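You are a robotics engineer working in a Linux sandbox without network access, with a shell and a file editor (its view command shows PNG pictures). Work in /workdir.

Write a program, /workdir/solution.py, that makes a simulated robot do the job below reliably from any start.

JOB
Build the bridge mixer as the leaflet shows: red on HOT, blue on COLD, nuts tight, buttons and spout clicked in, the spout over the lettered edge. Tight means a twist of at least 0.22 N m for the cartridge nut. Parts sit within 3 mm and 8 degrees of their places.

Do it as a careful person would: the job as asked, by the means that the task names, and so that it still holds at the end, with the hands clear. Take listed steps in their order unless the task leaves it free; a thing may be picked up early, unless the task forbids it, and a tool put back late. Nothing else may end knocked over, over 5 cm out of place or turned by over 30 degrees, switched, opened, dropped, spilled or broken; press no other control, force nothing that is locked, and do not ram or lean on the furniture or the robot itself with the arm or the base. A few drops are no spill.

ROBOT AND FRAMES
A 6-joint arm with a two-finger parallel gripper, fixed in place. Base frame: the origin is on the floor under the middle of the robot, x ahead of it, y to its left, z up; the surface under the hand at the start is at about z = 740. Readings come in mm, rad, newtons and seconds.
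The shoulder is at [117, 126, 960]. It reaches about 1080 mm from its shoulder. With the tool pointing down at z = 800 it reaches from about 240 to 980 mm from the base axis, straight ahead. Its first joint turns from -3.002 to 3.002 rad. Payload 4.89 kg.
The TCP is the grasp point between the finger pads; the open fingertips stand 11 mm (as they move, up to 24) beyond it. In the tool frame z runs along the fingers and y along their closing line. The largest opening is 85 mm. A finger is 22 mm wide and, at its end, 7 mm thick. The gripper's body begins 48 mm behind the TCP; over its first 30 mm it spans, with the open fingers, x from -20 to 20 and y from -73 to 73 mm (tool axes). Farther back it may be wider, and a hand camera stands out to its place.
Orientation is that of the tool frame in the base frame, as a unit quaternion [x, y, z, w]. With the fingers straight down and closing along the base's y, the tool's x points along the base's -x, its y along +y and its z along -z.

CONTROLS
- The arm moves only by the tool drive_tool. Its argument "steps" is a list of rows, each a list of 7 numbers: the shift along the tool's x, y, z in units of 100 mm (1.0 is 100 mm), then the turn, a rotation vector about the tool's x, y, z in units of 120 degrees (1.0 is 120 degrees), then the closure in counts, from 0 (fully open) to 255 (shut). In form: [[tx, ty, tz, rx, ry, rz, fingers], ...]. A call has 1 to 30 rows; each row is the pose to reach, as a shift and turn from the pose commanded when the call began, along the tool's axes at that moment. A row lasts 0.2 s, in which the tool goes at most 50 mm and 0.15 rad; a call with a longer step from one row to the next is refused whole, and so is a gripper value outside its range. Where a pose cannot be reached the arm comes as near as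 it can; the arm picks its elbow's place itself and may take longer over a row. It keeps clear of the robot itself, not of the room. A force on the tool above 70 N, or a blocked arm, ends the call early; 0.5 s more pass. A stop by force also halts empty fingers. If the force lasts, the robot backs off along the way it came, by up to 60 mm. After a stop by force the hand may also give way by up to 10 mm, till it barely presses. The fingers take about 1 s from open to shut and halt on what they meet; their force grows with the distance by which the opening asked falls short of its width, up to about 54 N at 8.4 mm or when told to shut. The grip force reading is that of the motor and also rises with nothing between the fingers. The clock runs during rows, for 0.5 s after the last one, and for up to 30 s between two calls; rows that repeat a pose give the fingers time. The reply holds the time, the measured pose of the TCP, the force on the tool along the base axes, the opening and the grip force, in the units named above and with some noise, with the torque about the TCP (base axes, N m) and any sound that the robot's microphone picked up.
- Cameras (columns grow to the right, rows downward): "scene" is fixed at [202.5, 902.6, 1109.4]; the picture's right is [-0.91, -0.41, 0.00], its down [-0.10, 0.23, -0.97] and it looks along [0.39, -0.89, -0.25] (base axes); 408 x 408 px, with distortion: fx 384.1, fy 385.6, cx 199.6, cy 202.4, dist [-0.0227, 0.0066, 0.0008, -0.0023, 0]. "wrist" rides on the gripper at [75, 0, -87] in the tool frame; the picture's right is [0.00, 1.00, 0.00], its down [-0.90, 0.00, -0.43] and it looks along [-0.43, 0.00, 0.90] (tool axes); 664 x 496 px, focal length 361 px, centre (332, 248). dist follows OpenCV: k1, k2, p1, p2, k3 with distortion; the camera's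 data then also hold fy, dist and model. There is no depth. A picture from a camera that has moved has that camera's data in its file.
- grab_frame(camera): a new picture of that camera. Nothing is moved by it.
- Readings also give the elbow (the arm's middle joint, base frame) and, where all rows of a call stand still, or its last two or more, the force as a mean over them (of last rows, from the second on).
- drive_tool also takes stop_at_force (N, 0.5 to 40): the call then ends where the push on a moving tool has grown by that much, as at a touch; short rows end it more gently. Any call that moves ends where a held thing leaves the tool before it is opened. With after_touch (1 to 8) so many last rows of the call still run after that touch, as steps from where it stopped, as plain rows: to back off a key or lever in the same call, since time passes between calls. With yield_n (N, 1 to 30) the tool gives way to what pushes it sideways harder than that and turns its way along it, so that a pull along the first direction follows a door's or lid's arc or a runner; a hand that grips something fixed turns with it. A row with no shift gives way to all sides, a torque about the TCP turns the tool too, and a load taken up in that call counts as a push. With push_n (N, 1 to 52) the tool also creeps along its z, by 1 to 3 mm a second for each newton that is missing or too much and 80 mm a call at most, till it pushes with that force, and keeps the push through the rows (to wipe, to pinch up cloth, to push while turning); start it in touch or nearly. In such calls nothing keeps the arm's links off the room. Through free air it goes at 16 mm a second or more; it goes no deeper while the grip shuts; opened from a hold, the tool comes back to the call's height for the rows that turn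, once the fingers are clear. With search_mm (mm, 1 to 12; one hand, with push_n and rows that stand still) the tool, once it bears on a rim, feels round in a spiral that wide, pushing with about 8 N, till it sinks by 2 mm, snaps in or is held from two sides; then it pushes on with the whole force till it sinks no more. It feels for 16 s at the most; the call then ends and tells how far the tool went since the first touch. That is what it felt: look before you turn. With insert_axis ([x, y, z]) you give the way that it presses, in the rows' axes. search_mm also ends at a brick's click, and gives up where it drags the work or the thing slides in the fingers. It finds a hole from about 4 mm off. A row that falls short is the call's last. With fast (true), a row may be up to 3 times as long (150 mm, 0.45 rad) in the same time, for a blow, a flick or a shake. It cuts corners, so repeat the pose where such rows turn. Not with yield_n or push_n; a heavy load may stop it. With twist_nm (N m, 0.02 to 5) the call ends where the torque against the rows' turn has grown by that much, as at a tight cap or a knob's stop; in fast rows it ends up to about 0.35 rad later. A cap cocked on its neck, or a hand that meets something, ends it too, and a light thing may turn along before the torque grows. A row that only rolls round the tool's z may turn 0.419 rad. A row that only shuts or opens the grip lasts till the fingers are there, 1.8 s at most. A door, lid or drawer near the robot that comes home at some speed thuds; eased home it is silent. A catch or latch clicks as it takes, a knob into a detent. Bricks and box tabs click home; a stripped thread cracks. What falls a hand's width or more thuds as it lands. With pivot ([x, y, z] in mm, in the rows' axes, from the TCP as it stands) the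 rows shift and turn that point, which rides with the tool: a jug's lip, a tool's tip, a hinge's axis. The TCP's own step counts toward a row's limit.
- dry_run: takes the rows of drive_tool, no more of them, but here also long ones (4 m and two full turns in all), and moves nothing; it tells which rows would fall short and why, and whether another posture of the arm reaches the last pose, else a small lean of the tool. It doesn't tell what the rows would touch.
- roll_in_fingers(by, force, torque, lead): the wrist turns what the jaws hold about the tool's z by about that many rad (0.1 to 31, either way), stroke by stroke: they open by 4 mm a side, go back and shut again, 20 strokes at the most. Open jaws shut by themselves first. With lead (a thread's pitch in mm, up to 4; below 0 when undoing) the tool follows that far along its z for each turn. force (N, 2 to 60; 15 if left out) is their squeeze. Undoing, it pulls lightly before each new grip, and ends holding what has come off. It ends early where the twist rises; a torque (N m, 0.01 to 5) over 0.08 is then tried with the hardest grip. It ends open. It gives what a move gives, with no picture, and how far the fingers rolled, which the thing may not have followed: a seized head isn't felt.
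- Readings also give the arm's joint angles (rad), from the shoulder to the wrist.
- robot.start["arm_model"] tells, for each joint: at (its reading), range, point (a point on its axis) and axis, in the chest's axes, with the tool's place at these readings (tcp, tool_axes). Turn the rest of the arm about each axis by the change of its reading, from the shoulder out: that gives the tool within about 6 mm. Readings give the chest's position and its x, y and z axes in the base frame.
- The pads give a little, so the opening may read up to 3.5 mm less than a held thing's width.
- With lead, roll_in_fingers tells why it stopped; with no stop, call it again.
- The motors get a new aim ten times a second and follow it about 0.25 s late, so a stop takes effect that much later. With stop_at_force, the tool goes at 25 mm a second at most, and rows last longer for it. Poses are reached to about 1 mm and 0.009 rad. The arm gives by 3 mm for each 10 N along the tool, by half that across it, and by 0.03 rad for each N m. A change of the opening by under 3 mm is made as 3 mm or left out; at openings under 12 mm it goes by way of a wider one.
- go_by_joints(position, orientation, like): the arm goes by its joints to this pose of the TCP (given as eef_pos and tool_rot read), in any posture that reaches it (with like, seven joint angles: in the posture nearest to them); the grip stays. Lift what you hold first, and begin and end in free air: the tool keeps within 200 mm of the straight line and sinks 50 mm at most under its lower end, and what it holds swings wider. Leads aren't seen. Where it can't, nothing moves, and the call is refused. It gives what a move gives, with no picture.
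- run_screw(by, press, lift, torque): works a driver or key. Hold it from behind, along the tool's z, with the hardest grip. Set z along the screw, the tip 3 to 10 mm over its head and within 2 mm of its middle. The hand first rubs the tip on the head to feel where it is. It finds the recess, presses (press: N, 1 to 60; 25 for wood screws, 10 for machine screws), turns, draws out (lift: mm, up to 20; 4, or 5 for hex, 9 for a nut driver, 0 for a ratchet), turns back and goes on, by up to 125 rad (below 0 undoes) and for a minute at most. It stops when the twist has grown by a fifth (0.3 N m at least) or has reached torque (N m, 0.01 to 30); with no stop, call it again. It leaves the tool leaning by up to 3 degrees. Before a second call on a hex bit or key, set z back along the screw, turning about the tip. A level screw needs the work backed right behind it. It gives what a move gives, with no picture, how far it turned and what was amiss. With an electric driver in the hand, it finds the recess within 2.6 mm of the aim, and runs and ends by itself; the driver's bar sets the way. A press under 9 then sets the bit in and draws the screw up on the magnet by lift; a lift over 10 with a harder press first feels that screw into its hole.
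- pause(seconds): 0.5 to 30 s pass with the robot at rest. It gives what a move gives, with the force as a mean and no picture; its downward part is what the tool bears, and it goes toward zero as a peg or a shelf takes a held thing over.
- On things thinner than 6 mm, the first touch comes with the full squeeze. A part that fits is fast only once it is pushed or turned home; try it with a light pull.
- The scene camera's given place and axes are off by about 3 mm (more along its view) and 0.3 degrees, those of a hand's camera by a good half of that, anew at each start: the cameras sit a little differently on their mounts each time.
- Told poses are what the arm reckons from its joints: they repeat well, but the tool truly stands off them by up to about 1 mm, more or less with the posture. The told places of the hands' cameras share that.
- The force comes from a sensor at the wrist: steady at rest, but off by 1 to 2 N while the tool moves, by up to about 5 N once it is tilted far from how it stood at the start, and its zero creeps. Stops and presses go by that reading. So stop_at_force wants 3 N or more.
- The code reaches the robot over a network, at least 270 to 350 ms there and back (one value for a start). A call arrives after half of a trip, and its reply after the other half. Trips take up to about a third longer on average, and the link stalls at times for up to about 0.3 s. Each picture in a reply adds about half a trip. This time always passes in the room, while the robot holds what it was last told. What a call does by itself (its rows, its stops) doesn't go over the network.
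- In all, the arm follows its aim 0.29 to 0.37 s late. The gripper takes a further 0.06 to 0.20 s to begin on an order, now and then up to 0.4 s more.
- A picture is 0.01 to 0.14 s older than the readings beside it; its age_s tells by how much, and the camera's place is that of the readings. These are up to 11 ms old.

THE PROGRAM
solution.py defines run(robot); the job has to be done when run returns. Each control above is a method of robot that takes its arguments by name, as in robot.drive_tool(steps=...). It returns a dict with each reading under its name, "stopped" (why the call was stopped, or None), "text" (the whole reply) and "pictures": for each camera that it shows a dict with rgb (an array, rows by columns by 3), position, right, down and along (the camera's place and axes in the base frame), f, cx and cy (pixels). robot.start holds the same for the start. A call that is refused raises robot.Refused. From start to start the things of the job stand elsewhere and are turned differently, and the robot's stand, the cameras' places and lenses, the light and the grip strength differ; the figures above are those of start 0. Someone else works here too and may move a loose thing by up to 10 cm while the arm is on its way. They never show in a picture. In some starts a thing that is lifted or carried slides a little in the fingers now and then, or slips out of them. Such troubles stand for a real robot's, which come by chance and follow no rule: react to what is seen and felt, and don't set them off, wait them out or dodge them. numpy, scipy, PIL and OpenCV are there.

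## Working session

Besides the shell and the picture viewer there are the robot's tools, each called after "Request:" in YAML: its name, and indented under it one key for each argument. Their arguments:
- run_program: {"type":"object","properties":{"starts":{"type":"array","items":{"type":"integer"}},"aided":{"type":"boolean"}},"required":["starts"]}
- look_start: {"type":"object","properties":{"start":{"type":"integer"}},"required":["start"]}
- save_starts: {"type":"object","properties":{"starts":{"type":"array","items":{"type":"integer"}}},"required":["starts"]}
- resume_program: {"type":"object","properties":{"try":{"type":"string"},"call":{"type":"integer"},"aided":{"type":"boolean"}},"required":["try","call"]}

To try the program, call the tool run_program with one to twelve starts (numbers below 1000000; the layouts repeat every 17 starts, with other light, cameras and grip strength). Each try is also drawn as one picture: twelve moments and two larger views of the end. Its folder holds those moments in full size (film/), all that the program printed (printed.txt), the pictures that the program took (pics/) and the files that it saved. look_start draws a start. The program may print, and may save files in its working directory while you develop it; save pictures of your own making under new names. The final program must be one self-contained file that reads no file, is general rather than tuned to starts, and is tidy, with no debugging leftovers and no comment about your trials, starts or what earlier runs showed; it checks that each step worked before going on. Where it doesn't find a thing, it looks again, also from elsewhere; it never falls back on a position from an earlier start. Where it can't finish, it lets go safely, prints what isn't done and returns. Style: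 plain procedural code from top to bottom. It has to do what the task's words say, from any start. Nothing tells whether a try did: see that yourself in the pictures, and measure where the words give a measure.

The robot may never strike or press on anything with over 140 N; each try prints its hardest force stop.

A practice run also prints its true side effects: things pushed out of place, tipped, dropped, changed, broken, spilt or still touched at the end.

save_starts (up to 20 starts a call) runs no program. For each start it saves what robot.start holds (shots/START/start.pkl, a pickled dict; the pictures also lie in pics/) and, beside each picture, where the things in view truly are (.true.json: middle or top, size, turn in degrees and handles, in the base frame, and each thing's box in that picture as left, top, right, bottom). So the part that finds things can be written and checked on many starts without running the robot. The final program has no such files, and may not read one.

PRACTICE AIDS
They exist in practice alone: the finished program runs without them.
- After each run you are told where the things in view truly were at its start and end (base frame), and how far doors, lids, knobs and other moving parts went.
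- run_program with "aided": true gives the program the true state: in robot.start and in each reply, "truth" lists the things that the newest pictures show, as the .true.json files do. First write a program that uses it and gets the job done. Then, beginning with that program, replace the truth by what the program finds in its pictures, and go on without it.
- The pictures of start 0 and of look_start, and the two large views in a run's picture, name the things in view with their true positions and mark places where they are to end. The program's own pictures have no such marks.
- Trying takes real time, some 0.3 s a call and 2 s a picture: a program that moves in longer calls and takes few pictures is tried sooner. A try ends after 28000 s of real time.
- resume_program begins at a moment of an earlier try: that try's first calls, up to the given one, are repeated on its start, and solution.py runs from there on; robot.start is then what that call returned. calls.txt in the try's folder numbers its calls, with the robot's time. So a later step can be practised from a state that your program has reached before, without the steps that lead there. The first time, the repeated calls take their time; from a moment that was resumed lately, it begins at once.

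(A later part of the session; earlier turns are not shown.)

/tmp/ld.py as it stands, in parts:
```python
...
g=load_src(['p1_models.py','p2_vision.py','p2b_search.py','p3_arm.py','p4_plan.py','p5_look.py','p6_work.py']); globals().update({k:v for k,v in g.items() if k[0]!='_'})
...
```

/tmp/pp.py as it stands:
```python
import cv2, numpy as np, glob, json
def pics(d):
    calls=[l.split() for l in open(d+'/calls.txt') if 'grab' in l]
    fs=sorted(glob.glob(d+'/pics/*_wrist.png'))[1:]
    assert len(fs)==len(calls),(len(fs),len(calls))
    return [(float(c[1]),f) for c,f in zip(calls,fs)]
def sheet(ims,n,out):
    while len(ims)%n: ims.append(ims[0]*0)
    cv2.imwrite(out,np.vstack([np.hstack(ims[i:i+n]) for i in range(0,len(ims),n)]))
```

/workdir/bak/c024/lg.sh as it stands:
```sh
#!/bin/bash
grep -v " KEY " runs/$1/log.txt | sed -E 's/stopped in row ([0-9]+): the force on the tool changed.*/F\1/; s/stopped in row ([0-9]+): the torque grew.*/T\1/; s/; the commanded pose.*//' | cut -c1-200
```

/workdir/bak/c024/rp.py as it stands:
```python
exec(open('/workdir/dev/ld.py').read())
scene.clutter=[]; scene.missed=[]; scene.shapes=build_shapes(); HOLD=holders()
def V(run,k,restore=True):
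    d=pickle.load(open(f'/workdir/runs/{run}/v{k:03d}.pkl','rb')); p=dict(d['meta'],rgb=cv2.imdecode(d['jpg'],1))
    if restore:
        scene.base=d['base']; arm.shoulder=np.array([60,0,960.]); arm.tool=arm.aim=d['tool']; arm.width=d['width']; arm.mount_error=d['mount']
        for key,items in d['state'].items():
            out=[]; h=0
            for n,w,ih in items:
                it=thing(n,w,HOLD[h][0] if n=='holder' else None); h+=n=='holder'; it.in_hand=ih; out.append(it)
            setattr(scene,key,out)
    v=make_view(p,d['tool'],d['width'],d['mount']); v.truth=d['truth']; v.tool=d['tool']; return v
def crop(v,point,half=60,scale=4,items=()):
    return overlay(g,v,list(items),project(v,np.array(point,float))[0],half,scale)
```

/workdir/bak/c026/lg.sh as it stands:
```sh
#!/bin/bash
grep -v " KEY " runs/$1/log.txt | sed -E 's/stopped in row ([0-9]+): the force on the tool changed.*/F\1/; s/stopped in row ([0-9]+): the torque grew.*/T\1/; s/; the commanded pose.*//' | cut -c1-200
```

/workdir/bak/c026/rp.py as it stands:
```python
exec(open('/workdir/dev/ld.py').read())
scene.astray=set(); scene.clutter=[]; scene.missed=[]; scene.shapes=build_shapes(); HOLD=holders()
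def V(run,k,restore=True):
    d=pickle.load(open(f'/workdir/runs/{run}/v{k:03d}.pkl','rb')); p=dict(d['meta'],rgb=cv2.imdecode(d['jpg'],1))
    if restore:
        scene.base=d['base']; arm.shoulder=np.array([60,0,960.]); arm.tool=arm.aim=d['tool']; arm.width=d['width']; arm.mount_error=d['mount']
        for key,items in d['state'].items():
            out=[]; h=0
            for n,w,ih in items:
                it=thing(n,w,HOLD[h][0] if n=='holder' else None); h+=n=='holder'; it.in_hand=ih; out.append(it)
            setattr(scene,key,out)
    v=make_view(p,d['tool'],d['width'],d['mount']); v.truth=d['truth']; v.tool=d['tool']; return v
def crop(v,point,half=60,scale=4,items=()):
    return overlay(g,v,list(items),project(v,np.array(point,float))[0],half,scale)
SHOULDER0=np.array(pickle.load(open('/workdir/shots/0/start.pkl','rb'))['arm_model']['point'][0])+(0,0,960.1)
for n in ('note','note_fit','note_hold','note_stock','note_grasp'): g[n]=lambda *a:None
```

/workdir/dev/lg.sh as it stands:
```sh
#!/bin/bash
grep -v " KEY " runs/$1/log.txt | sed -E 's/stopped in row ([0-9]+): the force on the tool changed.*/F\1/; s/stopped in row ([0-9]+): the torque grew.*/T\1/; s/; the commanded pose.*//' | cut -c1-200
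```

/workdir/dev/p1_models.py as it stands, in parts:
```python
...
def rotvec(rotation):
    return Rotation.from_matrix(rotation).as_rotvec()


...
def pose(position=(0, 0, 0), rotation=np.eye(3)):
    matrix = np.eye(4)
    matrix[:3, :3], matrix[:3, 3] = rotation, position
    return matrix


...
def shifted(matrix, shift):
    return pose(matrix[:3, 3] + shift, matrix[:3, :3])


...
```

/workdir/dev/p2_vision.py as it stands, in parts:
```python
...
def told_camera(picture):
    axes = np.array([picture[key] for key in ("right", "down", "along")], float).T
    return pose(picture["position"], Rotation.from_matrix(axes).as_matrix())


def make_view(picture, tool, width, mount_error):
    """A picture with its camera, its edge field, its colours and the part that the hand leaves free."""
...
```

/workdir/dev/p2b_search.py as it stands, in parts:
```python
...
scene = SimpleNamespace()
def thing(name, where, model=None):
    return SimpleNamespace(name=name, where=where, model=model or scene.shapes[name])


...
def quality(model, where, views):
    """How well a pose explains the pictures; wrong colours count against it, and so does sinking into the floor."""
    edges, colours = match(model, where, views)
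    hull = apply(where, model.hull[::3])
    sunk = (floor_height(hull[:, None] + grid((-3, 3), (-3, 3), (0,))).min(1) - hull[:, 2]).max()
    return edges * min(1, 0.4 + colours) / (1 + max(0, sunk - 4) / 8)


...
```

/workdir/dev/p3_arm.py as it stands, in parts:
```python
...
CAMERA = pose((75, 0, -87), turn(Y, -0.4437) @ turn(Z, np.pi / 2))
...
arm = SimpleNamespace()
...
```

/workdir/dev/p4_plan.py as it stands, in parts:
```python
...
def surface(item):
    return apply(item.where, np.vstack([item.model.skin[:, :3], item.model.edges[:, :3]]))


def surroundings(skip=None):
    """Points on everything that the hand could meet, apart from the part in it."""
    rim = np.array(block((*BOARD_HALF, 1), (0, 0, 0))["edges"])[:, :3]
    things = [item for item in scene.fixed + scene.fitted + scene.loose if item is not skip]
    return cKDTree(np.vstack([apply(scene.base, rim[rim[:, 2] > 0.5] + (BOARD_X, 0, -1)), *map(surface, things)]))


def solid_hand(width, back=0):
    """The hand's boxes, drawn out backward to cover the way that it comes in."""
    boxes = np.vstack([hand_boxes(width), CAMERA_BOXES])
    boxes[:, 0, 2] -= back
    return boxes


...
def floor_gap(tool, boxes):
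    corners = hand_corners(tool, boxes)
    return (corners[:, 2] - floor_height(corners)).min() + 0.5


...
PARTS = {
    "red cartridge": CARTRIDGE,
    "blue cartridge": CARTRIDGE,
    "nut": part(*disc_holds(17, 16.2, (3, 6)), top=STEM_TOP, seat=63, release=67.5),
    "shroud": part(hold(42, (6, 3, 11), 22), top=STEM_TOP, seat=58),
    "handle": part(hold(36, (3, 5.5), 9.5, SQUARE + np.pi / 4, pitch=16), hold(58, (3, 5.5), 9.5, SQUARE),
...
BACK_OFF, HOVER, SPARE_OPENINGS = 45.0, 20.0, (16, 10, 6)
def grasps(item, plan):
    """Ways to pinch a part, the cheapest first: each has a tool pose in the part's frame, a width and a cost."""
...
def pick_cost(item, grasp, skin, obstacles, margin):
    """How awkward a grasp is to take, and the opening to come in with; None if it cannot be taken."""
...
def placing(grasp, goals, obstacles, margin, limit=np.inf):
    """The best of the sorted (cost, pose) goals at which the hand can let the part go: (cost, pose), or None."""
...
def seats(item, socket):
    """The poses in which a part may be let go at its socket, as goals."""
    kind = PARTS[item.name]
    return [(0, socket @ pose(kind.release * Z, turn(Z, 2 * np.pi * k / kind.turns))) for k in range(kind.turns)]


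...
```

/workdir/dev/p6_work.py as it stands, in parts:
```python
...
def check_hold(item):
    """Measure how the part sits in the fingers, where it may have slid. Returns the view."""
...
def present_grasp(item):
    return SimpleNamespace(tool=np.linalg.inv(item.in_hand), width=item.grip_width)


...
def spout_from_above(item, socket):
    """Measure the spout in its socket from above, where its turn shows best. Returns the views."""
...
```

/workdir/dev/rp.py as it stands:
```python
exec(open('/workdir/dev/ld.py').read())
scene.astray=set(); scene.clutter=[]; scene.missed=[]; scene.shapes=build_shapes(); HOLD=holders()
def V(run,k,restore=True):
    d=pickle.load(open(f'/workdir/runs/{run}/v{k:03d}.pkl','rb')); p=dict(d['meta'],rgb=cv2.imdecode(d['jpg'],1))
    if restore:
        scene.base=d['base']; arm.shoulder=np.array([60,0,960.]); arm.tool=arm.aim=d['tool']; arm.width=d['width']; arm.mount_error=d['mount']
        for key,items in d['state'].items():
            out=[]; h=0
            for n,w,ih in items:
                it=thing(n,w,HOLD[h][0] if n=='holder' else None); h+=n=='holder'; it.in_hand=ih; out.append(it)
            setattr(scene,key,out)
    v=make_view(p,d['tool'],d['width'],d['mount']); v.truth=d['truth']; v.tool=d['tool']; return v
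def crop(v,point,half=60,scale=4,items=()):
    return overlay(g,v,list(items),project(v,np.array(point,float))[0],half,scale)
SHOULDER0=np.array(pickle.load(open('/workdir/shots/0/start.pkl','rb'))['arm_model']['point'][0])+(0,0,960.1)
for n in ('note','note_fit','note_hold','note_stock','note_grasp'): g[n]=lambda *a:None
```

View /tmp/s90.png

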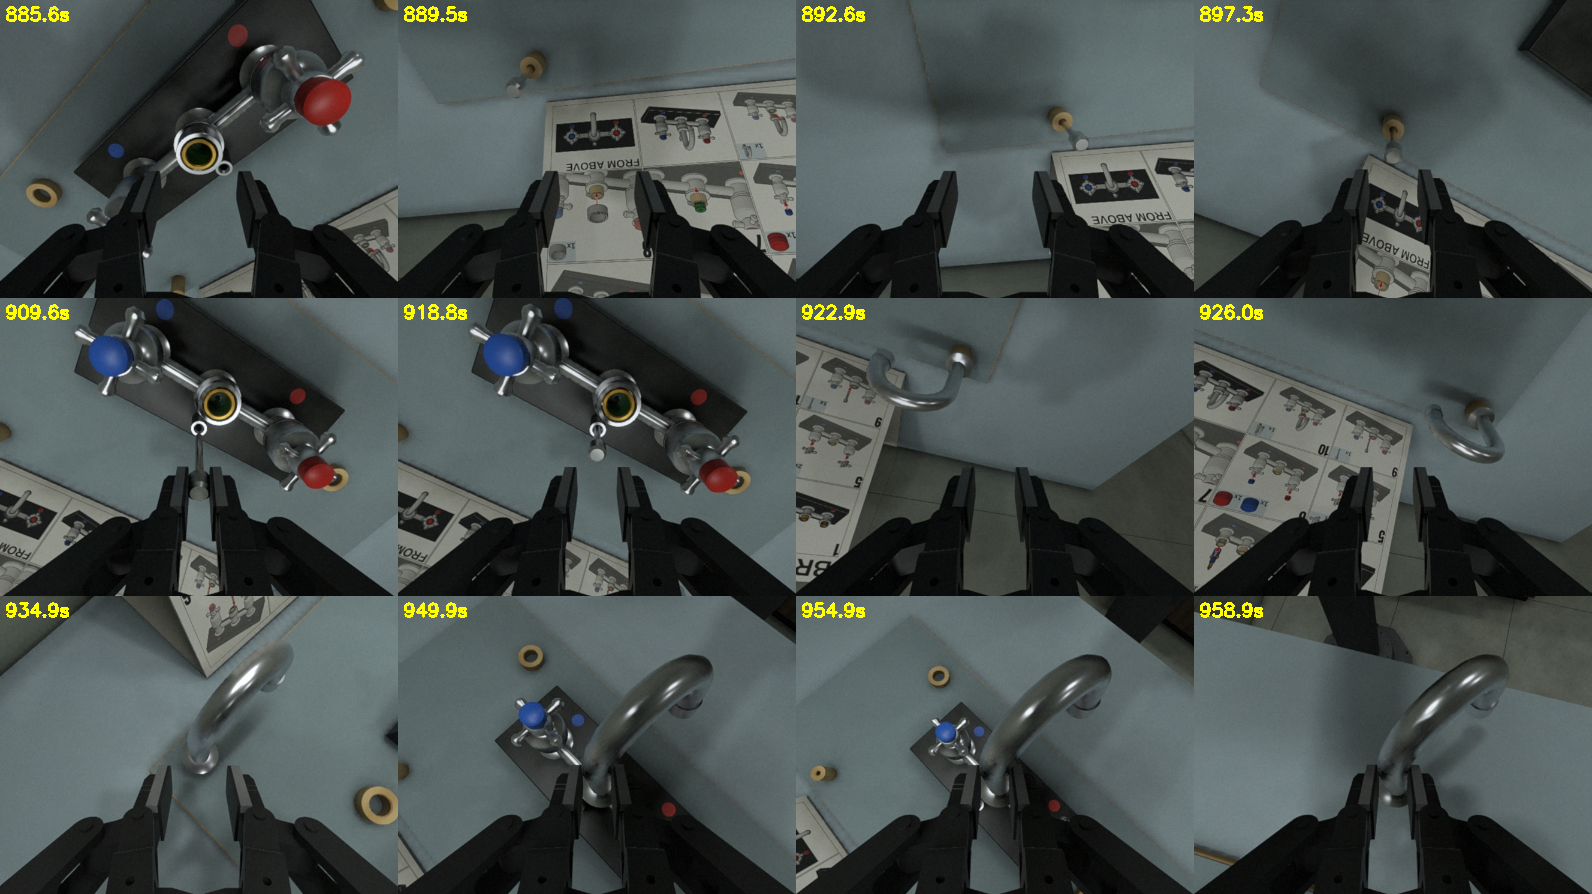

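```bash
cd /workdir && sed -n 95,300p dev/p4_plan.py
```

```text
SQUARE, TWO_WAYS = np.arange(4) * np.pi / 2, np.array([0, np.pi])
HEADINGS = [turn(Z, k * np.pi / 6) for k in range(12)]


def hold(width, tips, end, flats=None, frame=pose(), pitch=135):
    """A stretch of a part that can be pinched.

    It has a width, heights for the fingertips, a height at which it ends, the turns of its flats if it is not round,
    and the most slant of the hand to it in degrees.
    """
    return SimpleNamespace(width=width, tips=tips, end=end, flats=flats, frame=frame, pitch=pitch)


def disc_holds(radius, height, tips, dome=0.0):
    """The holds of a squat round part: round its side from above and from below, and by its two faces."""
    faces = pose((-radius, 0, height / 2), swing(Z, X))
    return (hold(2 * radius, tips, height - dome),
            hold(2 * radius, tips, height, frame=pose(height * Z, turn(X, np.pi))),
            *(hold(height, (3,), 2 * radius, TWO_WAYS + np.pi / 2, pose(rotation=turn(Z, way)) @ faces)
              for way in SQUARE))


def outline_holds(item):
    """Holds across a part's outline just as it lies, for when none of its own holds is free."""
    for heading in (turn(Z, way) for way in span(0, np.pi, np.pi / 18)):
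        points = apply(item.where, item.model.hull) @ heading
        low, high = points.min(0), points.max(0)
        frame = np.linalg.inv(item.where) @ pose(heading @ [*(low + high)[:2] / 2, low[2]], heading)
        if high[1] - low[1] < 66:
            yield hold(high[1] - low[1], (2, 5), high[2] - low[2], TWO_WAYS, frame, pitch=65)


def part(*holds, top, seat, release=None, turns=24, pitch=16, push=6, slack=2.5):
    """How a kind of part is handled. The first hold serves to fit it, the others only to move it.

    top, seat, release: heights over the board of what it goes onto, of its foot in the end, and when it is let go.
    turns: in how many turns about its axis it fits. pitch: the most slant of the hand to that axis, in degrees.
    push, slack: the force at which lowering it stops, and how far short of its release that may happen.
    """
    return SimpleNamespace(holds=holds, top=top, seat=seat, release=release or seat, turns=turns, pitch=pitch,
                           push=push, slack=slack)


STEM_TOP = 118.0
CARTRIDGE = part(hold(8, (49,), 63.6, SQUARE), hold(14.6, (31,), 45.5), top=NECK, seat=48, turns=4, push=20)
BUTTON = part(*disc_holds(10.5, 13, (2.5,), dome=2.4), top=STEM_TOP, seat=112.5, push=12)
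PARTS = {
    "red cartridge": CARTRIDGE,
    "blue cartridge": CARTRIDGE,
    "nut": part(*disc_holds(17, 16.2, (3, 6)), top=STEM_TOP, seat=63, release=67.5),
    "shroud": part(hold(42, (6, 3, 11), 22), top=STEM_TOP, seat=58),
    "handle": part(hold(36, (3, 5.5), 9.5, SQUARE + np.pi / 4, pitch=16), hold(58, (3, 5.5), 9.5, SQUARE),
                   *(hold(12, (14,), 29, frame=pose(9 * Z, swing(Z, way))) for way in (X, Y, -X, -Y)),
                   top=STEM_TOP, seat=94, turns=4, pitch=8),
    "red button": BUTTON,
    "blue button": BUTTON,
    "limiter": part(*disc_holds(9, 16.6, (8.5, 2.5)), top=NECK, seat=31.5, release=67.5),
    "ring": part(*disc_holds(17.8, 16, (4, 7)),
                 *(hold(8, (7,), 16, TWO_WAYS, pose(rotation=heading) @ pose(13.8 * Y), pitch=8)
                   for heading in HEADINGS),
                 top=NECK, seat=58),
    "lift rod": part(hold(13.8, (68,), 81), hold(6, (38, 20), 62), top=GUIDE_TOP, seat=PLATE, pitch=76, slack=7),
    "spout": part(hold(17.7, (54, 42, 66, 30), 95), hold(20.8, (59,), 76.5, frame=pose(-2 * BEND * X)),
                  *(hold(19.5, (-11,), 11, frame=on_bend(a) @ pose(-0.9 * X))
                    for a in np.radians([40, 75, 110, 135, 160])),
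                  top=NECK, seat=NECK - COLLAR, release=NECK - COLLAR + 2, turns=1, pitch=76, push=10, slack=4),
}
TALL, REVERSIBLE = ("lift rod", "spout"), ("handle", "limiter", "ring")
BACK_OFF, HOVER, SPARE_OPENINGS = 45.0, 20.0, (16, 10, 6)


def grasps(item, plan):
    """Ways to pinch a part, the cheapest first: each has a tool pose in the part's frame, a width and a cost."""
    kind, direct, found = PARTS[item.name], plan == "fit", []
    holds = outline_holds(item) if plan == "shift" else kind.holds[:1] if direct else kind.holds
    for number, stretch in enumerate(holds):
        up = (item.where @ stretch.frame)[2, :3]
        level = np.arctan2(up[1], up[0]) if up[2] < 0.995 else -np.arctan2(item.where[1, 0], item.where[0, 0])
        ways = level + np.arange(24) * np.pi / 12 if stretch.flats is None else stretch.flats
        for way, pitch in grid(ways, np.radians(np.arange(-135, 136, 7.5))):
            closing_slope = abs(up @ (-np.sin(way), np.cos(way), 0))
            if abs(pitch) > np.radians(kind.pitch if direct else stretch.pitch) or closing_slope > 0.65:
                continue
            about = turn(Z, way)
            rotation = about @ turn(Y, pitch) @ DOWN
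            lean = np.arccos(np.clip(-up @ rotation[:, 2], -1, 1))
            for (rank, low), past in product(enumerate(stretch.tips), (11, 8.5, 6.5, 4, 2.5)):
                across, height = past - 11 * abs(np.cos(pitch)), low + 11 * abs(np.sin(pitch))
                if lean < 1.15 and max(low, height - across * min(abs(np.tan(pitch)), 10)) < stretch.end - 3.5:
                    tip = about @ (-np.copysign(across, pitch), 0, height)
                    cost = ((5 if direct else 2) * abs(pitch) + 2 * lean + 3 * abs(up @ rotation[:, 1])
                            + 0.7 * rank + (11 - past) / 2 + min(number, 2) * (plan != "shift"))
                    tool = stretch.frame @ pose(tip - finger_reach(stretch.width) * rotation[:, 2], rotation)
                    found.append(SimpleNamespace(tool=tool, width=stretch.width, cost=cost))
    return sorted(found, key=lambda grasp: grasp.cost)


def pick_cost(item, grasp, skin, obstacles, margin):
    """How awkward a grasp is to take, and the opening to come in with; None if it cannot be taken."""
    tool = item.where @ grasp.tool
    if not all(within_reach(near, 2) for near in (tool, shifted(tool, 35 * Z), backed(tool, BACK_OFF))):
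        return None
    shut = room(tool, solid_hand(grasp.width), obstacles)
    if shut < margin or distance_to(skin, tool, solid_hand(grasp.width + 3.6)) <= 0:
        return None
    pads_lie_flat = distance_to(skin, tool, solid_hand(grasp.width + 0.8)) > 0
    failures = sum(shift < 12 and twist < 0.3 for shift, twist in (apart(tool, other) for other in scene.missed))
    if failures > 1:
        return None
    awkward = abs(posture(tool).roll) / 6 + (0 if pads_lie_flat else 3) + 3 * failures
    for spare in SPARE_OPENINGS:
        boxes = solid_hand(grasp.width + spare, BACK_OFF)
        gap_left = min(room(tool, boxes, obstacles), 2 * distance_to(skin, tool, boxes))
        if gap_left > margin:
            return awkward + 8 / gap_left + 3 / shut + (16 - spare) / 5, grasp.width + spare
    return None


def placing(grasp, goals, obstacles, margin, limit=np.inf):
    """The best of the sorted (cost, pose) goals at which the hand can let the part go: (cost, pose), or None."""
    best = None
    for cost, goal in goals:
        if cost + 0.5 > limit:
            break
        tool = goal @ grasp.tool
        cost += abs(posture(tool).roll) / 6
        passed = tool, shifted(tool, 80 * Z), backed(tool, BACK_OFF)
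        if cost + 0.5 > limit or not all(within_reach(near, 8) for near in passed):
            continue
        gap_left = room(tool, solid_hand(grasp.width + 1), obstacles)
        if gap_left > margin:
            gap_left = min(room(tool, solid_hand(grasp.width + 10, BACK_OFF), obstacles),
                           room(shifted(tool, 25 * Z), solid_hand(grasp.width), obstacles))
        if gap_left > margin and cost + 8 / gap_left < limit:
            best, limit = (cost + 8 / gap_left, goal), cost + 8 / gap_left - 0.3
    return best


def seats(item, socket):
    """The poses in which a part may be let go at its socket, as goals."""
    kind = PARTS[item.name]
    return [(0, socket @ pose(kind.release * Z, turn(Z, 2 * np.pi * k / kind.turns))) for k in range(kind.turns)]


def free_spots(item, obstacles):
    """A few level, roomy spots within easy reach."""
    spots = apply(scene.base, grid(np.arange(-260, 160, 20), np.arange(-320, 321, 20), (0,)))
    spots[:, 2] = floor_height(spots)
    ring = np.array(circle(item.model.radius + 12, 0))[:, :3]
    spots = spots[(floor_height(spots[:, None] + ring) == spots[:, 2:]).all(1) & (spots[:, 2] <= scene.base[2, 3])]
    gaps = obstacles.query(spots + 25 * Z)[0] - item.model.radius
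    reach = np.linalg.norm((spots - arm.shoulder)[:, :2], axis=1)
    way = np.linalg.norm(spots - middle(item), axis=1)
    costs = 130 / gaps.clip(1, 80) + abs(reach - 550) / 150 + way / 400 + 5 * (way < 60) * (tilt(item.where) > 1)
    chosen = []
    for spot in spots[np.argsort(costs)]:
        if len(chosen) < 3 and all(np.linalg.norm(spot - other) > 120 for other in chosen):
            chosen.append(spot)
    return chosen


def parking_poses(item, grasp, spots, lying=True):
    """Poses in which to set a part down so that it is easier to take, as goals: upright, or else lying within reach."""
    way, model = np.arctan2(-grasp.tool[0, 1], grasp.tool[1, 1]), item.model
    attitudes = [] if item.name in TALL else [(0, turn(Z, -way))]
    if item.name in REVERSIBLE and tilt(item.where) > 1:
        attitudes += [(0, turn(X, np.pi) @ turn(Z, -way))]
    if lying:
        attitudes += [(8 if 1 < tilt(item.where) < 2 else 30, item.where[:3, :3])]
    if lying and tilt(item.where) > 2:
        attitudes += [(4, turn(Y, np.pi / 2) @ turn(Z, spin)) for spin in (-way, np.pi - way)]
    goals = []
    for cost, attitude in attitudes:
        rest = pose([*-attitude[:2] @ model.middle, -(model.hull @ attitude[2]).min()], attitude)
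        sunk = max(1.5 - hand_corners(rest @ grasp.tool, solid_hand(grasp.width + 1))[:, 2].min(), 0)
        for (rank, spot), heading in product(enumerate(spots), HEADINGS if sunk < (9 if cost else 1) else []):
            goal = pose(spot + sunk * Z, heading) @ rest
            outward = goal[:2, 2] @ unit((spot - arm.shoulder)[:2])
            goals.append((cost + 0.5 * rank + sunk + (3 * abs(outward + 0.4) if cost else 0), goal))
    return sorted(goals, key=lambda goal: goal[0])


def choose_grasp(item, socket):
    """The best grasp, with its opening and goal: one that serves to fit the part or else to set it down better."""
    obstacles, skin, sockets = surroundings(item), surface(item), seats(item, socket)
    spots = free_spots(item, obstacles)
    plans = [*product((1.8, 0.3), ("fit",) if item.name in TALL else ("fit", "stand")),
             *product((1.8, 0.3), ("lay", "shift"))]
    for margin, plan in plans:
        best, least = None, np.inf
        for grasp in grasps(item, plan):
            if grasp.cost + 1.5 > least or floor_gap(item.where @ grasp.tool, solid_hand(grasp.width)) < margin:
                continue
            goals = sockets if plan == "fit" else parking_poses(item, grasp, spots, plan != "stand")
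            promising = goals and grasp.cost + goals[0][0] + 1.5 < least
            taking = promising and pick_cost(item, grasp, skin, obstacles, margin)
            leaving = taking and placing(grasp, goals, obstacles, 1.2, least - grasp.cost - taking[0])
            if leaving:
                best, least = grasp, grasp.cost + taking[0] + leaving[0]
                best.opening, best.goal, best.plan = taking[1], leaving[1], plan
        if best:
            return best
    return None
```

```bash
cd /workdir && for d in runs/02[2-6]_* runs/03[35]_*; do [ -f $d/log.txt ] || continue; echo "== $d"; bash dev/lg.sh $(basename $d) | sed -n '/done lift rod/,$p' | grep "inspect spout\|grasp\|hold w\|TROUBLE\|above spout" | head -7 | sed -E 's/moved \([^)]*\)//; s/ERR\([^)]*\)//' | cut -c11-150; done 2>/dev/null | grep -v "^above spout" | awk '/==/{printf "\n%s ",$2; next} /inspect/{printf "[tilt %s] ",$NF; next} /grasp/{printf "%s %s %s; ",$(NF-5),$(NF-4),$(NF-7); next} {printf "\n      %s",$0}' | cut -c1-150 | head -150
```

```text
runs/022_start35 [tilt 3/3] p7 l4 direct; 
      hold w18.1 q0.25  tilt 0/0 firm (0.2 -0.0 -0.3)(-0.0 -0.2 0.1) q0.29 slid (-3.2 0.0 11.2)(0.1 -14.2 -0.1) q0.34 
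runs/022_start41 
runs/022_start46 [tilt 97/97] p118 l31 PARK-lay; 
      hold w18.0 q0.09  tilt 97/97 firm (0.0 0.0 0.2)(-0.0 -0.5 0.7) q0.15 slid (-2.8 -2.0 -1.8)(-2.0 -1.8 3.7) q0.58 SLID[tilt 94/95] p45 l49 direct;
      hold w18.0 q0.36  tilt 0/0 firm (0.3 -0.1 0.3)(0.1 -0.1 -0.2) q0.50 slid (0.5 -0.5 1.1)(-1.0 -0.3 -0.9) q0.55 SLID
      hold w18.0 q0.56  tilt 0/0 firm (-0.0 0.0 -0.0)(-0.0 -0.0 0.1) q0.57 slid (-0.0 0.0 -0.1)(0.0 -0.0 0.1) q0.57 
runs/022_start47 [tilt 94/95] p105 l10 PARK-lay; 
      hold w17.7 q0.50  tilt 95/95 firm (-0.1 -0.2 -0.2)(-0.1 0.1 0.2) q0.60 slid (0.0 -0.3 -0.1)(-0.5 0.1 0.1) q0.61 [tilt 94/95] p45 l49 direct; 
      hold w18.1 q0.32  tilt 0/1 firm (0.1 -0.0 0.1)(0.0 -0.2 -0.7) q0.51 slid (0.1 -0.4 0.3)(-1.2 -0.1 -1.2) q0.56 SLID
runs/022_start48 [tilt 87/87] p45 l42 direct; 
      hold w18.0 q0.47  tilt 0/0 firm (0.2 -0.0 0.1)(0.2 -0.1 -0.3) q0.59 slid (0.1 -0.2 0.3)(0.5 -0.1 -0.1) q0.67 SLID
runs/022_start49 [tilt 87/88] p97 l9 PARK-lay; 
      hold w17.8 q0.33  tilt 88/88 firm (-0.1 -0.1 -0.0)(0.1 0.5 0.1) q0.45 slid (-0.1 -0.7 0.4)(-0.0 -0.8 -0.3) q0.51 SLID[tilt 94/95] p45 l49 direct
      hold w18.1 q0.40  tilt 0/0 firm (0.0 -0.0 0.1)(-0.0 -0.5 -0.3) q0.48 slid (0.0 -0.5 0.5)(-1.2 -0.6 -0.8) q0.52 SLID
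      hold w18.1 q0.49  tilt 0/1 firm (-0.0 -0.0 -0.1)(-0.0 0.1 0.0) q0.48 slid (-0.0 -0.1 -0.1)(-0.2 0.3 -0.1) q0.49 
runs/022_start50 [tilt 90/90] p75 l21 PARK-lay; 
      hold w17.6 q0.26  tilt 90/90 firm (-0.4 -0.1 -0.0)(0.1 -0.3 -0.1) q0.40 slid (-0.9 -0.3 0.2)(-0.1 0.2 0.1) q0.55 SLID[tilt 94/95] p45 l49 direct
      hold w18.1 q0.41  tilt 0/1 firm (0.1 -0.1 0.1)(0.0 0.5 0.1) q0.48 slid (-0.9 -0.3 1.8)(1.0 0.8 1.2) q0.56 SLID
runs/022_start51 
      nspect spout 0.61 0.61 0.61   tilt 84/84
      rasp direct w17 p45 l39 o16 (786.8 366.3 756.1)
      old w17.6 q0.48  tilt 0/0 firm (-0.2 -0.0 0.3)(0.2 -0.0 -0.2) q0.58 slid (-0.4 -0.4 0.7)(0.5 -0.1 0.0) q0.70 SLID
      old w17.6 q0.71  tilt 0/0 firm (-0.0 -0.0 0.0)(0.0 0.0 0.0) q0.69 slid (0.0 -0.0 0.0)(0.0 0.0 0.0) q0.69 
runs/022_start52 
      nspect spout 0.55 0.56 0.56   tilt 3/3
      rasp direct w17 p7 l4 o16 (838.8 286.9 817.9)
      old w18.1 q0.06  tilt 0/0 firm (-0.0 0.1 0.4)(0.1 0.0 0.9) q0.24 slid (-0.3 0.6 0.4)(-0.3 -1.3 0.6) q0.33 SLID
      bove spout (48.0 48.7 45.1 49.4 23.9 48.2)   tilt 0/2
      bove spout (49.5 50.3 49.1 31.6 30.8 23.0)   tilt 0/0
runs/022_start53 [tilt 84/84] p45 l39 direct; 
      hold w17.5 q0.32  tilt 0/0 firm (0.1 -0.1 -0.4)(0.1 0.3 0.4) q0.58 slid (-0.0 -0.5 -0.3)(0.2 0.2 0.5) q0.67 SLID
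runs/022_start54 [tilt 89/90] p52 l37 direct; 
      hold w17.9 q0.14  tilt 0/1 firm (0.3 -0.0 0.2)(0.1 0.1 0.3) q0.17 slid (1.4 -0.3 2.9)(-2.9 -0.7 2.5) q0.63 SLID
      hold w17.9 q0.61  tilt 0/0 firm (0.0 0.0 0.0)(0.0 -0.0 0.0) q0.63 slid (-0.0 0.0 -0.0)(0.0 -0.0 0.1) q0.64 
runs/022_start55 
      nspect spout 0.54 0.55 0.55   tilt 89/89
      rasp direct w17 p52 l37 o16 (828.3 348.6 758.7)
      old w17.8 q0.45  tilt 0/1 firm (-0.0 -0.1 -0.2)(0.1 -0.0 -0.0) q0.58 slid (-0.1 -0.3 0.0)(0.2 -0.1 0.0) q0.62 SLID
      bove spout (40.4 45.0 46.9 28.4 14.6 15.8)   tilt 0/2
      bove spout (50.0 51.1 50.1 51.1 44.8 50.8)   tilt 0/0
runs/023_start41 
      nspect spout 0.53 0.53 0.53   tilt 96/97
      rasp direct w17 p52 l46 o16 (882.1 445.6 758.8)
      old w18.0 q0.25  tilt 0/1 firm (-0.2 -0.0 -0.1)(-0.0 -0.2 -0.2) q0.28 slid (-0.8 -0.0 1.9)(-0.0 -0.2 -0.3) q0.43 SLID
      bove spout (47.1 47.0 42.9 36.3 44.2 11.6)   tilt 0/2
      bove spout (49.4 47.5 48.5 49.5 19.2 12.0)   tilt 0/0
runs/023_start56 [tilt 2/3] p37 l35 direct; 
      hold w18.0 q0.53  tilt 0/0 firm (-0.1 0.0 -0.1)(0.0 -0.1 0.2) q0.63 slid (-0.1 -0.0 -0.2)(0.0 -0.1 0.2) q0.62 
runs/023_start57 [tilt 97/97] p97 l0 PARK-lay; 
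      hold w20.9 q0.27  tilt 97/97 firm (0.1 -0.1 0.5)(0.1 -0.1 -0.1) q0.36 slid (-0.9 0.4 2.1)(-1.2 0.7 -0.9) q0.43 SLID[tilt 94/95] p45 l49 direct; 
      hold w18.1 q0.47  tilt 0/0 firm (0.0 0.1 0.1)(-0.1 -0.3 -0.1) q0.48 slid (0.0 -0.2 0.5)(-1.1 -0.2 -0.6) q0.49 
runs/023_start58 [tilt 97/97] p52 l46 direct; 
      hold w18.0 q0.39  tilt 0/0 firm (-0.0 0.0 0.1)(0.1 0.2 -0.0) q0.49 slid (-0.2 -0.0 0.2)(0.6 -0.2 0.5) q0.54 SLID
runs/023_start59 
      nspect spout 0.53 0.54 0.54   tilt 97/97
      rasp PARK-lay w17 p112 l15 o16 (902.4 440.5 757.5)
      old w17.6 q0.41  tilt 96/96 firm (0.1 0.0 0.2)(-0.0 -0.2 0.3) q0.51 slid (0.1 0.1 0.6)(-0.4 -0.2 0.4) q0.56 SLID
      nspect spout 0.55 0.55 0.55   tilt 94/95
      rasp direct w17 p45 l49 o16 (452.5 387.0 753.7)
      old w18.0 q0.38  tilt 0/1 firm (0.0 0.0 -0.2)(0.1 -0.2 0.5) q0.53 slid (0.1 0.3 0.4)(1.2 -0.1 1.1) q0.56 SLID
runs/023_start60 
runs/023_start61 [tilt 87/87] p52 l34 direct; 
      hold w18.0 q0.37  tilt 0/0 firm (-0.1 0.0 0.0)(0.1 0.3 -0.3) q0.56 slid (0.0 0.3 -0.2)(0.5 0.4 0.0) q0.60 SLID
runs/023_start62 [tilt 94/95] p125 l33 PARK-lay; 
      hold w17.9 q0.12  tilt 94/95 firm (0.3 -0.0 0.2)(0.1 0.8 -0.6) q0.21 slid (3.1 -1.6 -2.2)(-2.3 0.2 -4.1) q0.78 SLID[tilt 94/95] p45 l49 direct; 
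      hold w17.9 q0.37  tilt 0/0 firm (-0.2 -0.1 -0.3)(0.1 -0.4 0.0) q0.54 slid (-0.3 0.1 -0.1)(1.0 -0.0 0.4) q0.58 SLID
runs/023_start63 [tilt 97/97] p111 l25 PARK-lay; 
      hold w17.9 q0.06  tilt 97/98 firm (0.1 0.0 0.0)(-0.0 0.0 0.1) q0.06 slid (-2.5 -1.7 -2.3)(-1.4 -3.0 4.5) q0.54 SLID[tilt 94/95] p45 l49 direct; 
      hold w17.9 q0.34  tilt 0/0 firm (0.2 -0.0 0.1)(0.0 0.1 -0.0) q0.38 slid (-0.3 -0.1 1.9)(0.8 -0.5 0.5) q0.39 
runs/023_start64 [tilt 94/95] p119 l25 PARK-lay; 
      TROUBLE stopped in row 16: the held thing left the tool[tilt 90/90] p52 l37 direct; 
      hold w18.0 q0.12  tilt 0/1 firm (-0.0 0.0 0.0)(-0.0 0.2 0.1) q0.11 slid (-0.6 0.2 3.4)(-4.0 -0.5 3.6) q0.56 SLID
      hold w18.0 q0.55  tilt 0/1 firm (0.0 -0.0 0.0)(0.0 -0.0 0.0) q0.54 slid (-0.0 -0.1 0.1)(0.1 -0.0 -0.0) q0.56 
runs/023_start65 [tilt 87/87] p45 l42 direct; 
      hold w18.0 q0.51  tilt 0/0 firm (0.2 0.0 -0.1)(0.0 0.1 0.3) q0.63 slid (0.3 0.1 -0.2)(0.2 0.1 0.5) q0.65 
runs/023_start66 
      nspect spout 0.50 0.51 0.51   tilt 87/88
      rasp PARK-lay w17 p97 l9 o16 (901.2 443.9 755.6)
      old w17.7 q0.46  tilt 87/88 firm (-0.1 -0.1 0.2)(-0.1 -0.1 -0.2) q0.51 slid (-0.2 -0.0 0.4)(-0.1 -0.2 -0.3) q0.51 
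      nspect spout 0.46 0.46 0.46   tilt 94/95
      rasp direct w17 p45 l49 o16 (450.5 386.0 753.6)
      old w18.0 q0.23  tilt 0/0 firm (-0.4 0.0 0.1)(-0.0 -0.8 -0.4) q0.38 slid (-2.1 -0.3 3.2)(0.9 -0.7 1.2) q0.45 SLID
      old w18.0 q0.44  tilt 0/1 firm (0.0 0.0 -0.2)(-0.0 0.1 0.0) q0.46 slid (1.2 0.1 -1.7)(-2.0 0.4 -1.9) q0.50 SLID
runs/024_start34 [tilt 83/84] p45 l38 direct; 
      hold w17.6 q0.09  tilt 0/3 firm (-0.4 -0.0 -0.3)(-0.1 -0.5 0.5) q0.14 slid (0.3 0.2 1.1)(-0.4 -2.6 1.1) q0.68 SLID
runs/024_start36 [tilt 84/84] p45 l39 direct; 
      hold w17.8 q0.09  tilt 0/4 firm (-0.1 0.0 -0.1)(-0.0 -0.4 0.2) q0.13 slid (-0.2 0.3 2.5)(-1.0 -3.7 1.4) q0.71 SLID
      hold w17.8 q0.70  tilt 0/0 firm (-0.0 0.0 -0.0)(-0.0 -0.0 0.0) q0.70 slid (-0.0 -0.0 0.0)(-0.0 -0.1 -0.0) q0.71 
runs/024_start37 [tilt 89/90] p52 l37 direct; 
      hold w17.9 q0.55  tilt 0/0 firm (-0.1 0.0 -0.1)(0.1 -0.2 -0.0) q0.61 slid (-0.0 0.3 -0.3)(0.5 -0.1 0.4) q0.64 
runs/024_start38 
runs/024_start40 
runs/024_start42 [tilt 97/97] p112 l15 PARK-lay; 
      TROUBLE stopped in row 19: the held thing left the tool[tilt 106/106] p67 l39 direct; 
      hold w18.7 q0.10  tilt 0/5 firm (-0.3 -0.0 -0.0)(-0.0 0.0 0.7) q0.15 slid (-3.9 -1.0 -0.6)(3.3 -2.0 -4.3) q0.47 SLID
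      hold w18.7 q0.46  tilt 0/0 firm (-0.1 0.0 -0.0)(0.0 0.1 -0.1) q0.47 slid (-0.1 0.1 -0.1)(0.1 0.2 -0.1) q0.47 
runs/024_start44 
runs/024_start60 
runs/025_start38 [tilt 89/89] p52 l37 direct; 
      TROUBLE it slipped out[tilt 89/90] p52 l37 direct; 
      hold w18.1 q0.62  tilt 0/0 firm (0.0 0.0 -0.0)(0.1 -0.0 0.1) q0.61 slid (-0.0 0.0 -0.1)(0.2 -0.0 0.2) q0.63 
runs/025_start40 
runs/025_start44 [tilt 86/87] p52 l34 direct; 
      hold w18.2 q0.27  tilt 0/0 firm (-0.0 -0.1 -0.3)(0.2 0.4 -0.2) q0.62 slid (-0.0 -0.1 -0.3)(0.6 0.5 0.2) q0.67 SLID
runs/025_start46 [tilt 97/97] p111 l24 PARK-lay; 
      TROUBLE stopped in row 24: the held thing left the tool[tilt 92/92] p45 l47 direct; 
      hold w18.0 q0.46  tilt 0/0 firm (-0.2 0.1 0.5)(-0.1 -0.1 0.5) q0.67 slid (-0.3 0.0 0.6)(-0.3 -0.2 0.4) q0.70 SLID
runs/025_start48 [tilt 87/87] p45 l42 direct; 
      hold w18.0 q0.35  tilt 0/0 firm (0.1 -0.0 0.2)(0.1 -0.2 -0.0) q0.68 slid (0.1 -0.0 0.2)(0.3 -0.2 0.1) q0.71 
runs/025_start50 [tilt 90/90] p75 l21 PARK-lay; 
      hold w17.6 q0.30  tilt 90/90 firm (-0.4 0.0 0.4)(-0.0 -0.1 -0.1) q0.44 slid (-0.6 -0.1 0.4)(-0.5 0.7 0.1) q0.53 SLID[tilt 94/95] p45 l49 direct;
      TROUBLE stopped in row 6: the held thing left the tool[tilt 94/95] 
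runs/025_start52 [tilt 3/3] p7 l4 direct; 
      hold w18.1 q0.13  tilt 0/0 firm (-0.1 0.0 0.2)(0.1 -0.2 0.3) q0.29 slid (0.0 0.0 0.4)(0.1 -0.6 0.3) q0.29 
runs/025_start60 
runs/026_start67 [tilt 90/90] p75 l21 PARK-lay; 
      hold w17.5 q0.49  tilt 90/90 firm (-0.1 -0.1 -0.1)(-0.1 0.2 0.2) q0.54 slid (-0.1 -0.2 -0.1)(-0.2 0.3 0.2) q0.55 [tilt 94/95] p45 l49 direct; 
      hold w17.8 q0.57  tilt 0/0 firm (0.2 0.0 0.4)(-0.0 -0.4 -0.1) q0.60 slid (0.2 -0.0 0.8)(-0.3 -0.5 -0.3) q0.60 
runs/026_start68 [tilt 84/84] p45 l39 direct; 
      hold w17.6 q0.42  tilt 0/0 firm (0.5 -0.0 -0.1)(0.1 0.1 -0.1) q0.70 slid (0.6 0.0 -0.2)(0.1 0.1 -0.1) q0.72 
runs/026_start69 
      nspect spout 0.56 0.56 0.56   tilt 3/3
      rasp direct w17 p7 l4 o16 (838.0 286.8 817.5)
      old w18.0 q0.06  tilt 0/0 firm (0.0 -0.0 0.0)(-0.1 0.2 -0.5) q0.26 slid (0.3 -0.0 0.2)(-0.1 0.5 -0.6) q0.28 SLID
      bove spout (43.1 46.2 43.5 46.2 28.2 9.7)   tilt 0/2
      bove spout (47.8 47.0 48.3 48.2 46.6 21.8)   tilt 0/0
runs/026_start70 [tilt 84/84] p45 l39 direct; 
      hold w17.6 q0.16  tilt 0/0 firm (-0.2 -0.1 -0.5)(0.2 0.2 -0.2) q0.66 slid (-0.2 -0.1 -0.5)(0.5 0.2 0.1) q0.71 SLID
runs/026_start71 
      nspect spout 0.54 0.54 0.54   tilt 89/90
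      rasp direct w17 p52 l37 o16 (803.3 442.4 760.9)
      old w18.0 q0.22  tilt 0/0 firm (0.0 -0.0 -0.5)(0.0 0.4 0.1) q0.57 slid (-0.0 0.0 -0.8)(0.1 0.3 0.5) q0.62 SLID
      bove spout (48.5 44.6 47.1 44.1 44.7 44.2)   tilt 0/2
      bove spout (48.1 47.3 46.6 46.9 45.5 47.5)   tilt 0/0
runs/026_start72 
      nspect spout 0.50 0.51 0.51   tilt 89/89
      rasp direct w17 p52 l36 o16 (829.2 349.5 759.5)
      ROUBLE it has been moved
      nspect spout 0.06 0.17 0.17   tilt 94/95[tilt 94/95] p52 l42 direct; 
      hold w18.0 q0.12  tilt 0/2 firm (-0.2 0.0 -0.1)(-0.0 0.0 0.3) q0.18 slid (1.3 -0.0 2.8)(-2.5 -1.3 2.0) q0.59 SLID
runs/026_start73 
      nspect spout 0.64 0.64 0.64   tilt 2/3
      rasp direct w17 p37 l35 o16 (938.4 336.2 817.6)
      old w18.1 q0.25  tilt 0/0 firm (0.0 -0.0 0.1)(-0.0 -0.3 0.0) q0.53 slid (0.0 -0.0 0.1)(-0.0 -0.4 0.0) q0.53 
runs/026_start74 
      nspect spout 0.53 0.53 0.53   tilt 97/97
      rasp PARK-lay w20 p97 l0 o15 (864.9 354.8 756.5)
      old w20.8 q0.33  tilt 97/97 firm (-0.1 0.1 -0.5)(-0.1 0.1 -0.0) q0.44 slid (-0.2 0.0 -0.6)(-0.1 0.3 0.1) q0.45 [tilt 94/95] p45 l49 direct; 
```

```bash
cd /workdir && export OMP_NUM_THREADS=1 OPENBLAS_NUM_THREADS=1; cat dev/ld.py | head -20; cat > /tmp/t1.py <<'EOF'
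exec(open('/workdir/dev/rp.py').read())
exec(open('/tmp/pp.py').read())
for run,k in (('035_start86',113),('035_start90',107)):
    v=V(run,k); arm.shoulder=SHOULDER0
    item=[i for i in scene.loose if i.name=='spout'][0]
    socket=scene.base
    obstacles, skin, sockets = surroundings(item), surface(item), seats(item, socket)
    best={}
    for grasp in grasps(item,'fit'):
        way=int(round(np.degrees(np.arctan2(-grasp.tool[0,1],grasp.tool[1,1]))))
        if way in best and grasp.cost+1.5>best[way][0]: continue
        if floor_gap(item.where @ grasp.tool, solid_hand(grasp.width)) < 1.8: continue
        t=pick_cost(item,grasp,skin,obstacles,1.8)
        l=t and placing(grasp,sockets,obstacles,1.2)
        if l:
            c=grasp.cost+t[0]+l[0]
            if way not in best or c<best[way][0]: best[way]=(round(c,1),round(np.degrees(np.arccos(-grasp.tool[2,2]))),np.round(grasp.tool[:3,3]),round(t[0],1),round(l[0],1))
    print(run); [print('  ',w,best[w]) for w in sorted(best)]
# empty socket
v=V('035_start86',116)
model=scene.shapes['spout']; socket=scene.base
for t,f in pics('runs/034_start86'):
    if 860<t<935:
        p=json.load(open(f[:-3]+'json')); p['rgb']=cv2.imread(f)[:,:,::-1].copy()
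        tool=told_camera(p)@np.linalg.inv(CAMERA); view=make_view(p,tool,29 if t<870 else 50,arm.mount_error)
        g['views_of']=lambda shots:[view]
        it=thing('spout',socket)
        spout_from_above(it,socket)
        print(t,quality(model,it.where,[view]),np.degrees(rotvec(it.where[:3,:3])))
EOF
python3 /tmp/t1.py
```

```text
__import__('sys').path.insert(0,'/workdir/dev')
from dv import *
g=load_src(['p1_models.py','p2_vision.py','p2b_search.py','p3_arm.py','p4_plan.py','p5_look.py','p6_work.py']); globals().update({k:v for k,v in g.items() if k[0]!='_'})
def LD(s):
    f=sorted(glob.glob(f'/workdir/runs/0[01][089]_start{s}/data.pkl'))[-1]
    LOG,TH=pickle.load(open(f,'rb'))
    for l in LOG: l[1]['rgb']=cv2.imdecode(l[1]['rgb'],1)
    return LOG,TH
035_start86
   -165 (np.float64(5.9), 23, array([ 8.,  2., 81.]), np.float64(2.3), np.float64(0.9))
   -150 (np.float64(6.7), 37, array([11.,  6., 80.]), np.float64(1.1), np.float64(1.0))
   -135 (np.float64(7.2), 38, array([ 9.,  9., 80.]), np.float64(1.4), np.float64(1.2))
   -120 (np.float64(7.8), 38, array([ 6., 11., 80.]), np.float64(1.7), np.float64(1.5))
   -105 (np.float64(8.3), 45, array([ 4., 14., 79.]), np.float64(1.1), np.float64(1.6))
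   -90 (np.float64(8.5), 45, array([-0., 14., 79.]), np.float64(1.5), np.float64(1.4))
   -75 (np.float64(14.3), 38, array([-4., 14., 68.]), np.float64(5.5), np.float64(2.1))
   -15 (np.float64(6.0), 15, array([ 6., -2., 68.]), np.float64(2.8), np.float64(0.6))
   0 (np.float64(2.9), 8, array([ 3.,  0., 80.]), np.float64(1.6), np.float64(0.4))
   15 (np.float64(5.5), 23, array([ 8.,  2., 81.]), np.float64(2.3), np.float64(0.5))
   30 (np.float64(6.3), 38, array([11.,  6., 80.]), np.float64(1.2), np.float64(0.6))
   45 (np.float64(7.0), 38, array([ 9.,  9., 80.]), np.float64(1.6), np.float64(0.8))
   60 (np.float64(7.8), 45, array([ 7., 12., 79.]), np.float64(1.2), np.float64(1.1))
   75 (np.float64(8.5), 45, array([ 4., 14., 79.]), np.float64(1.5), np.float64(1.4))
   90 (np.float64(8.9), 45, array([-0., 14., 79.]), np.float64(1.9), np.float64(1.4))
035_start90
   -135 (np.float64(7.2), 38, array([ 9.,  9., 80.]), np.float64(1.4), np.float64(1.2))
   -120 (np.float64(7.8), 38, array([ 6., 11., 80.]), np.float64(1.7), np.float64(1.5))
   -105 (np.float64(8.3), 45, array([ 4., 14., 79.]), np.float64(1.1), np.float64(1.6))
   -90 (np.float64(8.6), 45, array([ 0., 14., 79.]), np.float64(1.5), np.float64(1.4))
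   -75 (np.float64(14.3), 38, array([-4., 14., 68.]), np.float64(5.5), np.float64(2.1))
   45 (np.float64(7.0), 38, array([ 9.,  9., 80.]), np.float64(1.6), np.float64(0.8))
   60 (np.float64(7.8), 38, array([ 6., 11., 80.]), np.float64(1.9), np.float64(1.2))
   75 (np.float64(8.4), 45, array([ 4., 14., 79.]), np.float64(1.4), np.float64(1.4))
   90 (np.float64(8.9), 45, array([ 0., 14., 79.]), np.float64(1.9), np.float64(1.3))
868.8 0.20916773960158214 [2.70924221e-02 4.14328886e-02 9.08747237e+01]
889.1 0.18214627886431242 [-1.89020375e-02 -5.67249250e-02 -8.92302795e+01]
908.8 0.19081083757914682 [-1.46698721e-01 -6.31221069e-03  9.17977060e+01]
929.4 0.15234882237709352 [-2.19476919e-02  1.33335449e-02 -9.57938708e+01]
```

```bash
cd /workdir && export OMP_NUM_THREADS=1 OPENBLAS_NUM_THREADS=1; cat runs/0[23]*/log.txt | grep "above spout" | sed -E 's/.*above spout \(([^)]*)\).*/\1/' | awk '{m=0; for(i=1;i<=NF;i++) if($i>m)m=$i; print m}' | sort -n | head -12 | tr '\n' ' '; echo; cat runs/0[23]*/log.txt | grep -c "above spout"; cat > /tmp/t2.py <<'EOF'
exec(open('/workdir/dev/rp.py').read())
exec(open('/tmp/pp.py').read())
v=V('035_start90',109); arm.shoulder=SHOULDER0
item=scene.held[0]; item.grip_width=18
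print(v.tool.round(3))
f='runs/034_start90/pics/505_wrist.png'
p=json.load(open(f[:-3]+'json')); p['rgb']=cv2.imread(f)[:,:,::-1].copy()
tool=told_camera(p)@np.linalg.inv(CAMERA); view=make_view(p,tool,18,arm.mount_error)
print(tool.round(3))
arm.tool=arm.aim=tool
kind=PARTS['spout']; goal=scene.base@pose(kind.release*Z)
item.where=shifted(goal,(kind.top+HOVER-kind.release)*Z); item.in_hand=np.linalg.inv(tool)@item.where
w0=item.where.copy()
print('before',placing(present_grasp(item),[(0,goal)],surroundings(),0.1) is not None)
g['look']=lambda:view
check_hold(item)
print(quality(item.model,w0,[view]),quality(item.model,item.where,[view]),item.where[:3,3]-w0[:3,3],np.degrees(rotvec(item.where[:3,:3]@w0[:3,:3].T))@tool[:3,:3])
print('after',placing(present_grasp(item),[(0,goal)],surroundings(),0.1) is not None)
EOF
python3 /tmp/t2.py
```

```text
tilt tilt tilt 41.3 41.4 42.5 42.7 43.2 43.3 44.4 44.8 45.1 
97
[[-5.63000e-01 -7.10000e-01 -4.24000e-01  7.70200e+02]
 [-5.61000e-01  7.04000e-01 -4.35000e-01  9.52710e+01]
 [ 6.08000e-01 -7.00000e-03 -7.94000e-01  9.26933e+02]
 [ 0.00000e+00  0.00000e+00  0.00000e+00  1.00000e+00]]
[[-5.63000e-01 -7.09000e-01 -4.24000e-01  7.69494e+02]
 [-5.62000e-01  7.05000e-01 -4.34000e-01  9.43950e+01]
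 [ 6.06000e-01 -6.00000e-03 -7.95000e-01  9.25646e+02]
 [ 0.00000e+00  0.00000e+00  0.00000e+00  1.00000e+00]]
before True
0.09027739671128254 0.6010366103214543 [  0.24269203   6.27997534 -15.31199181] [-5.8784628  -7.90490085  1.53384521]
after False
```

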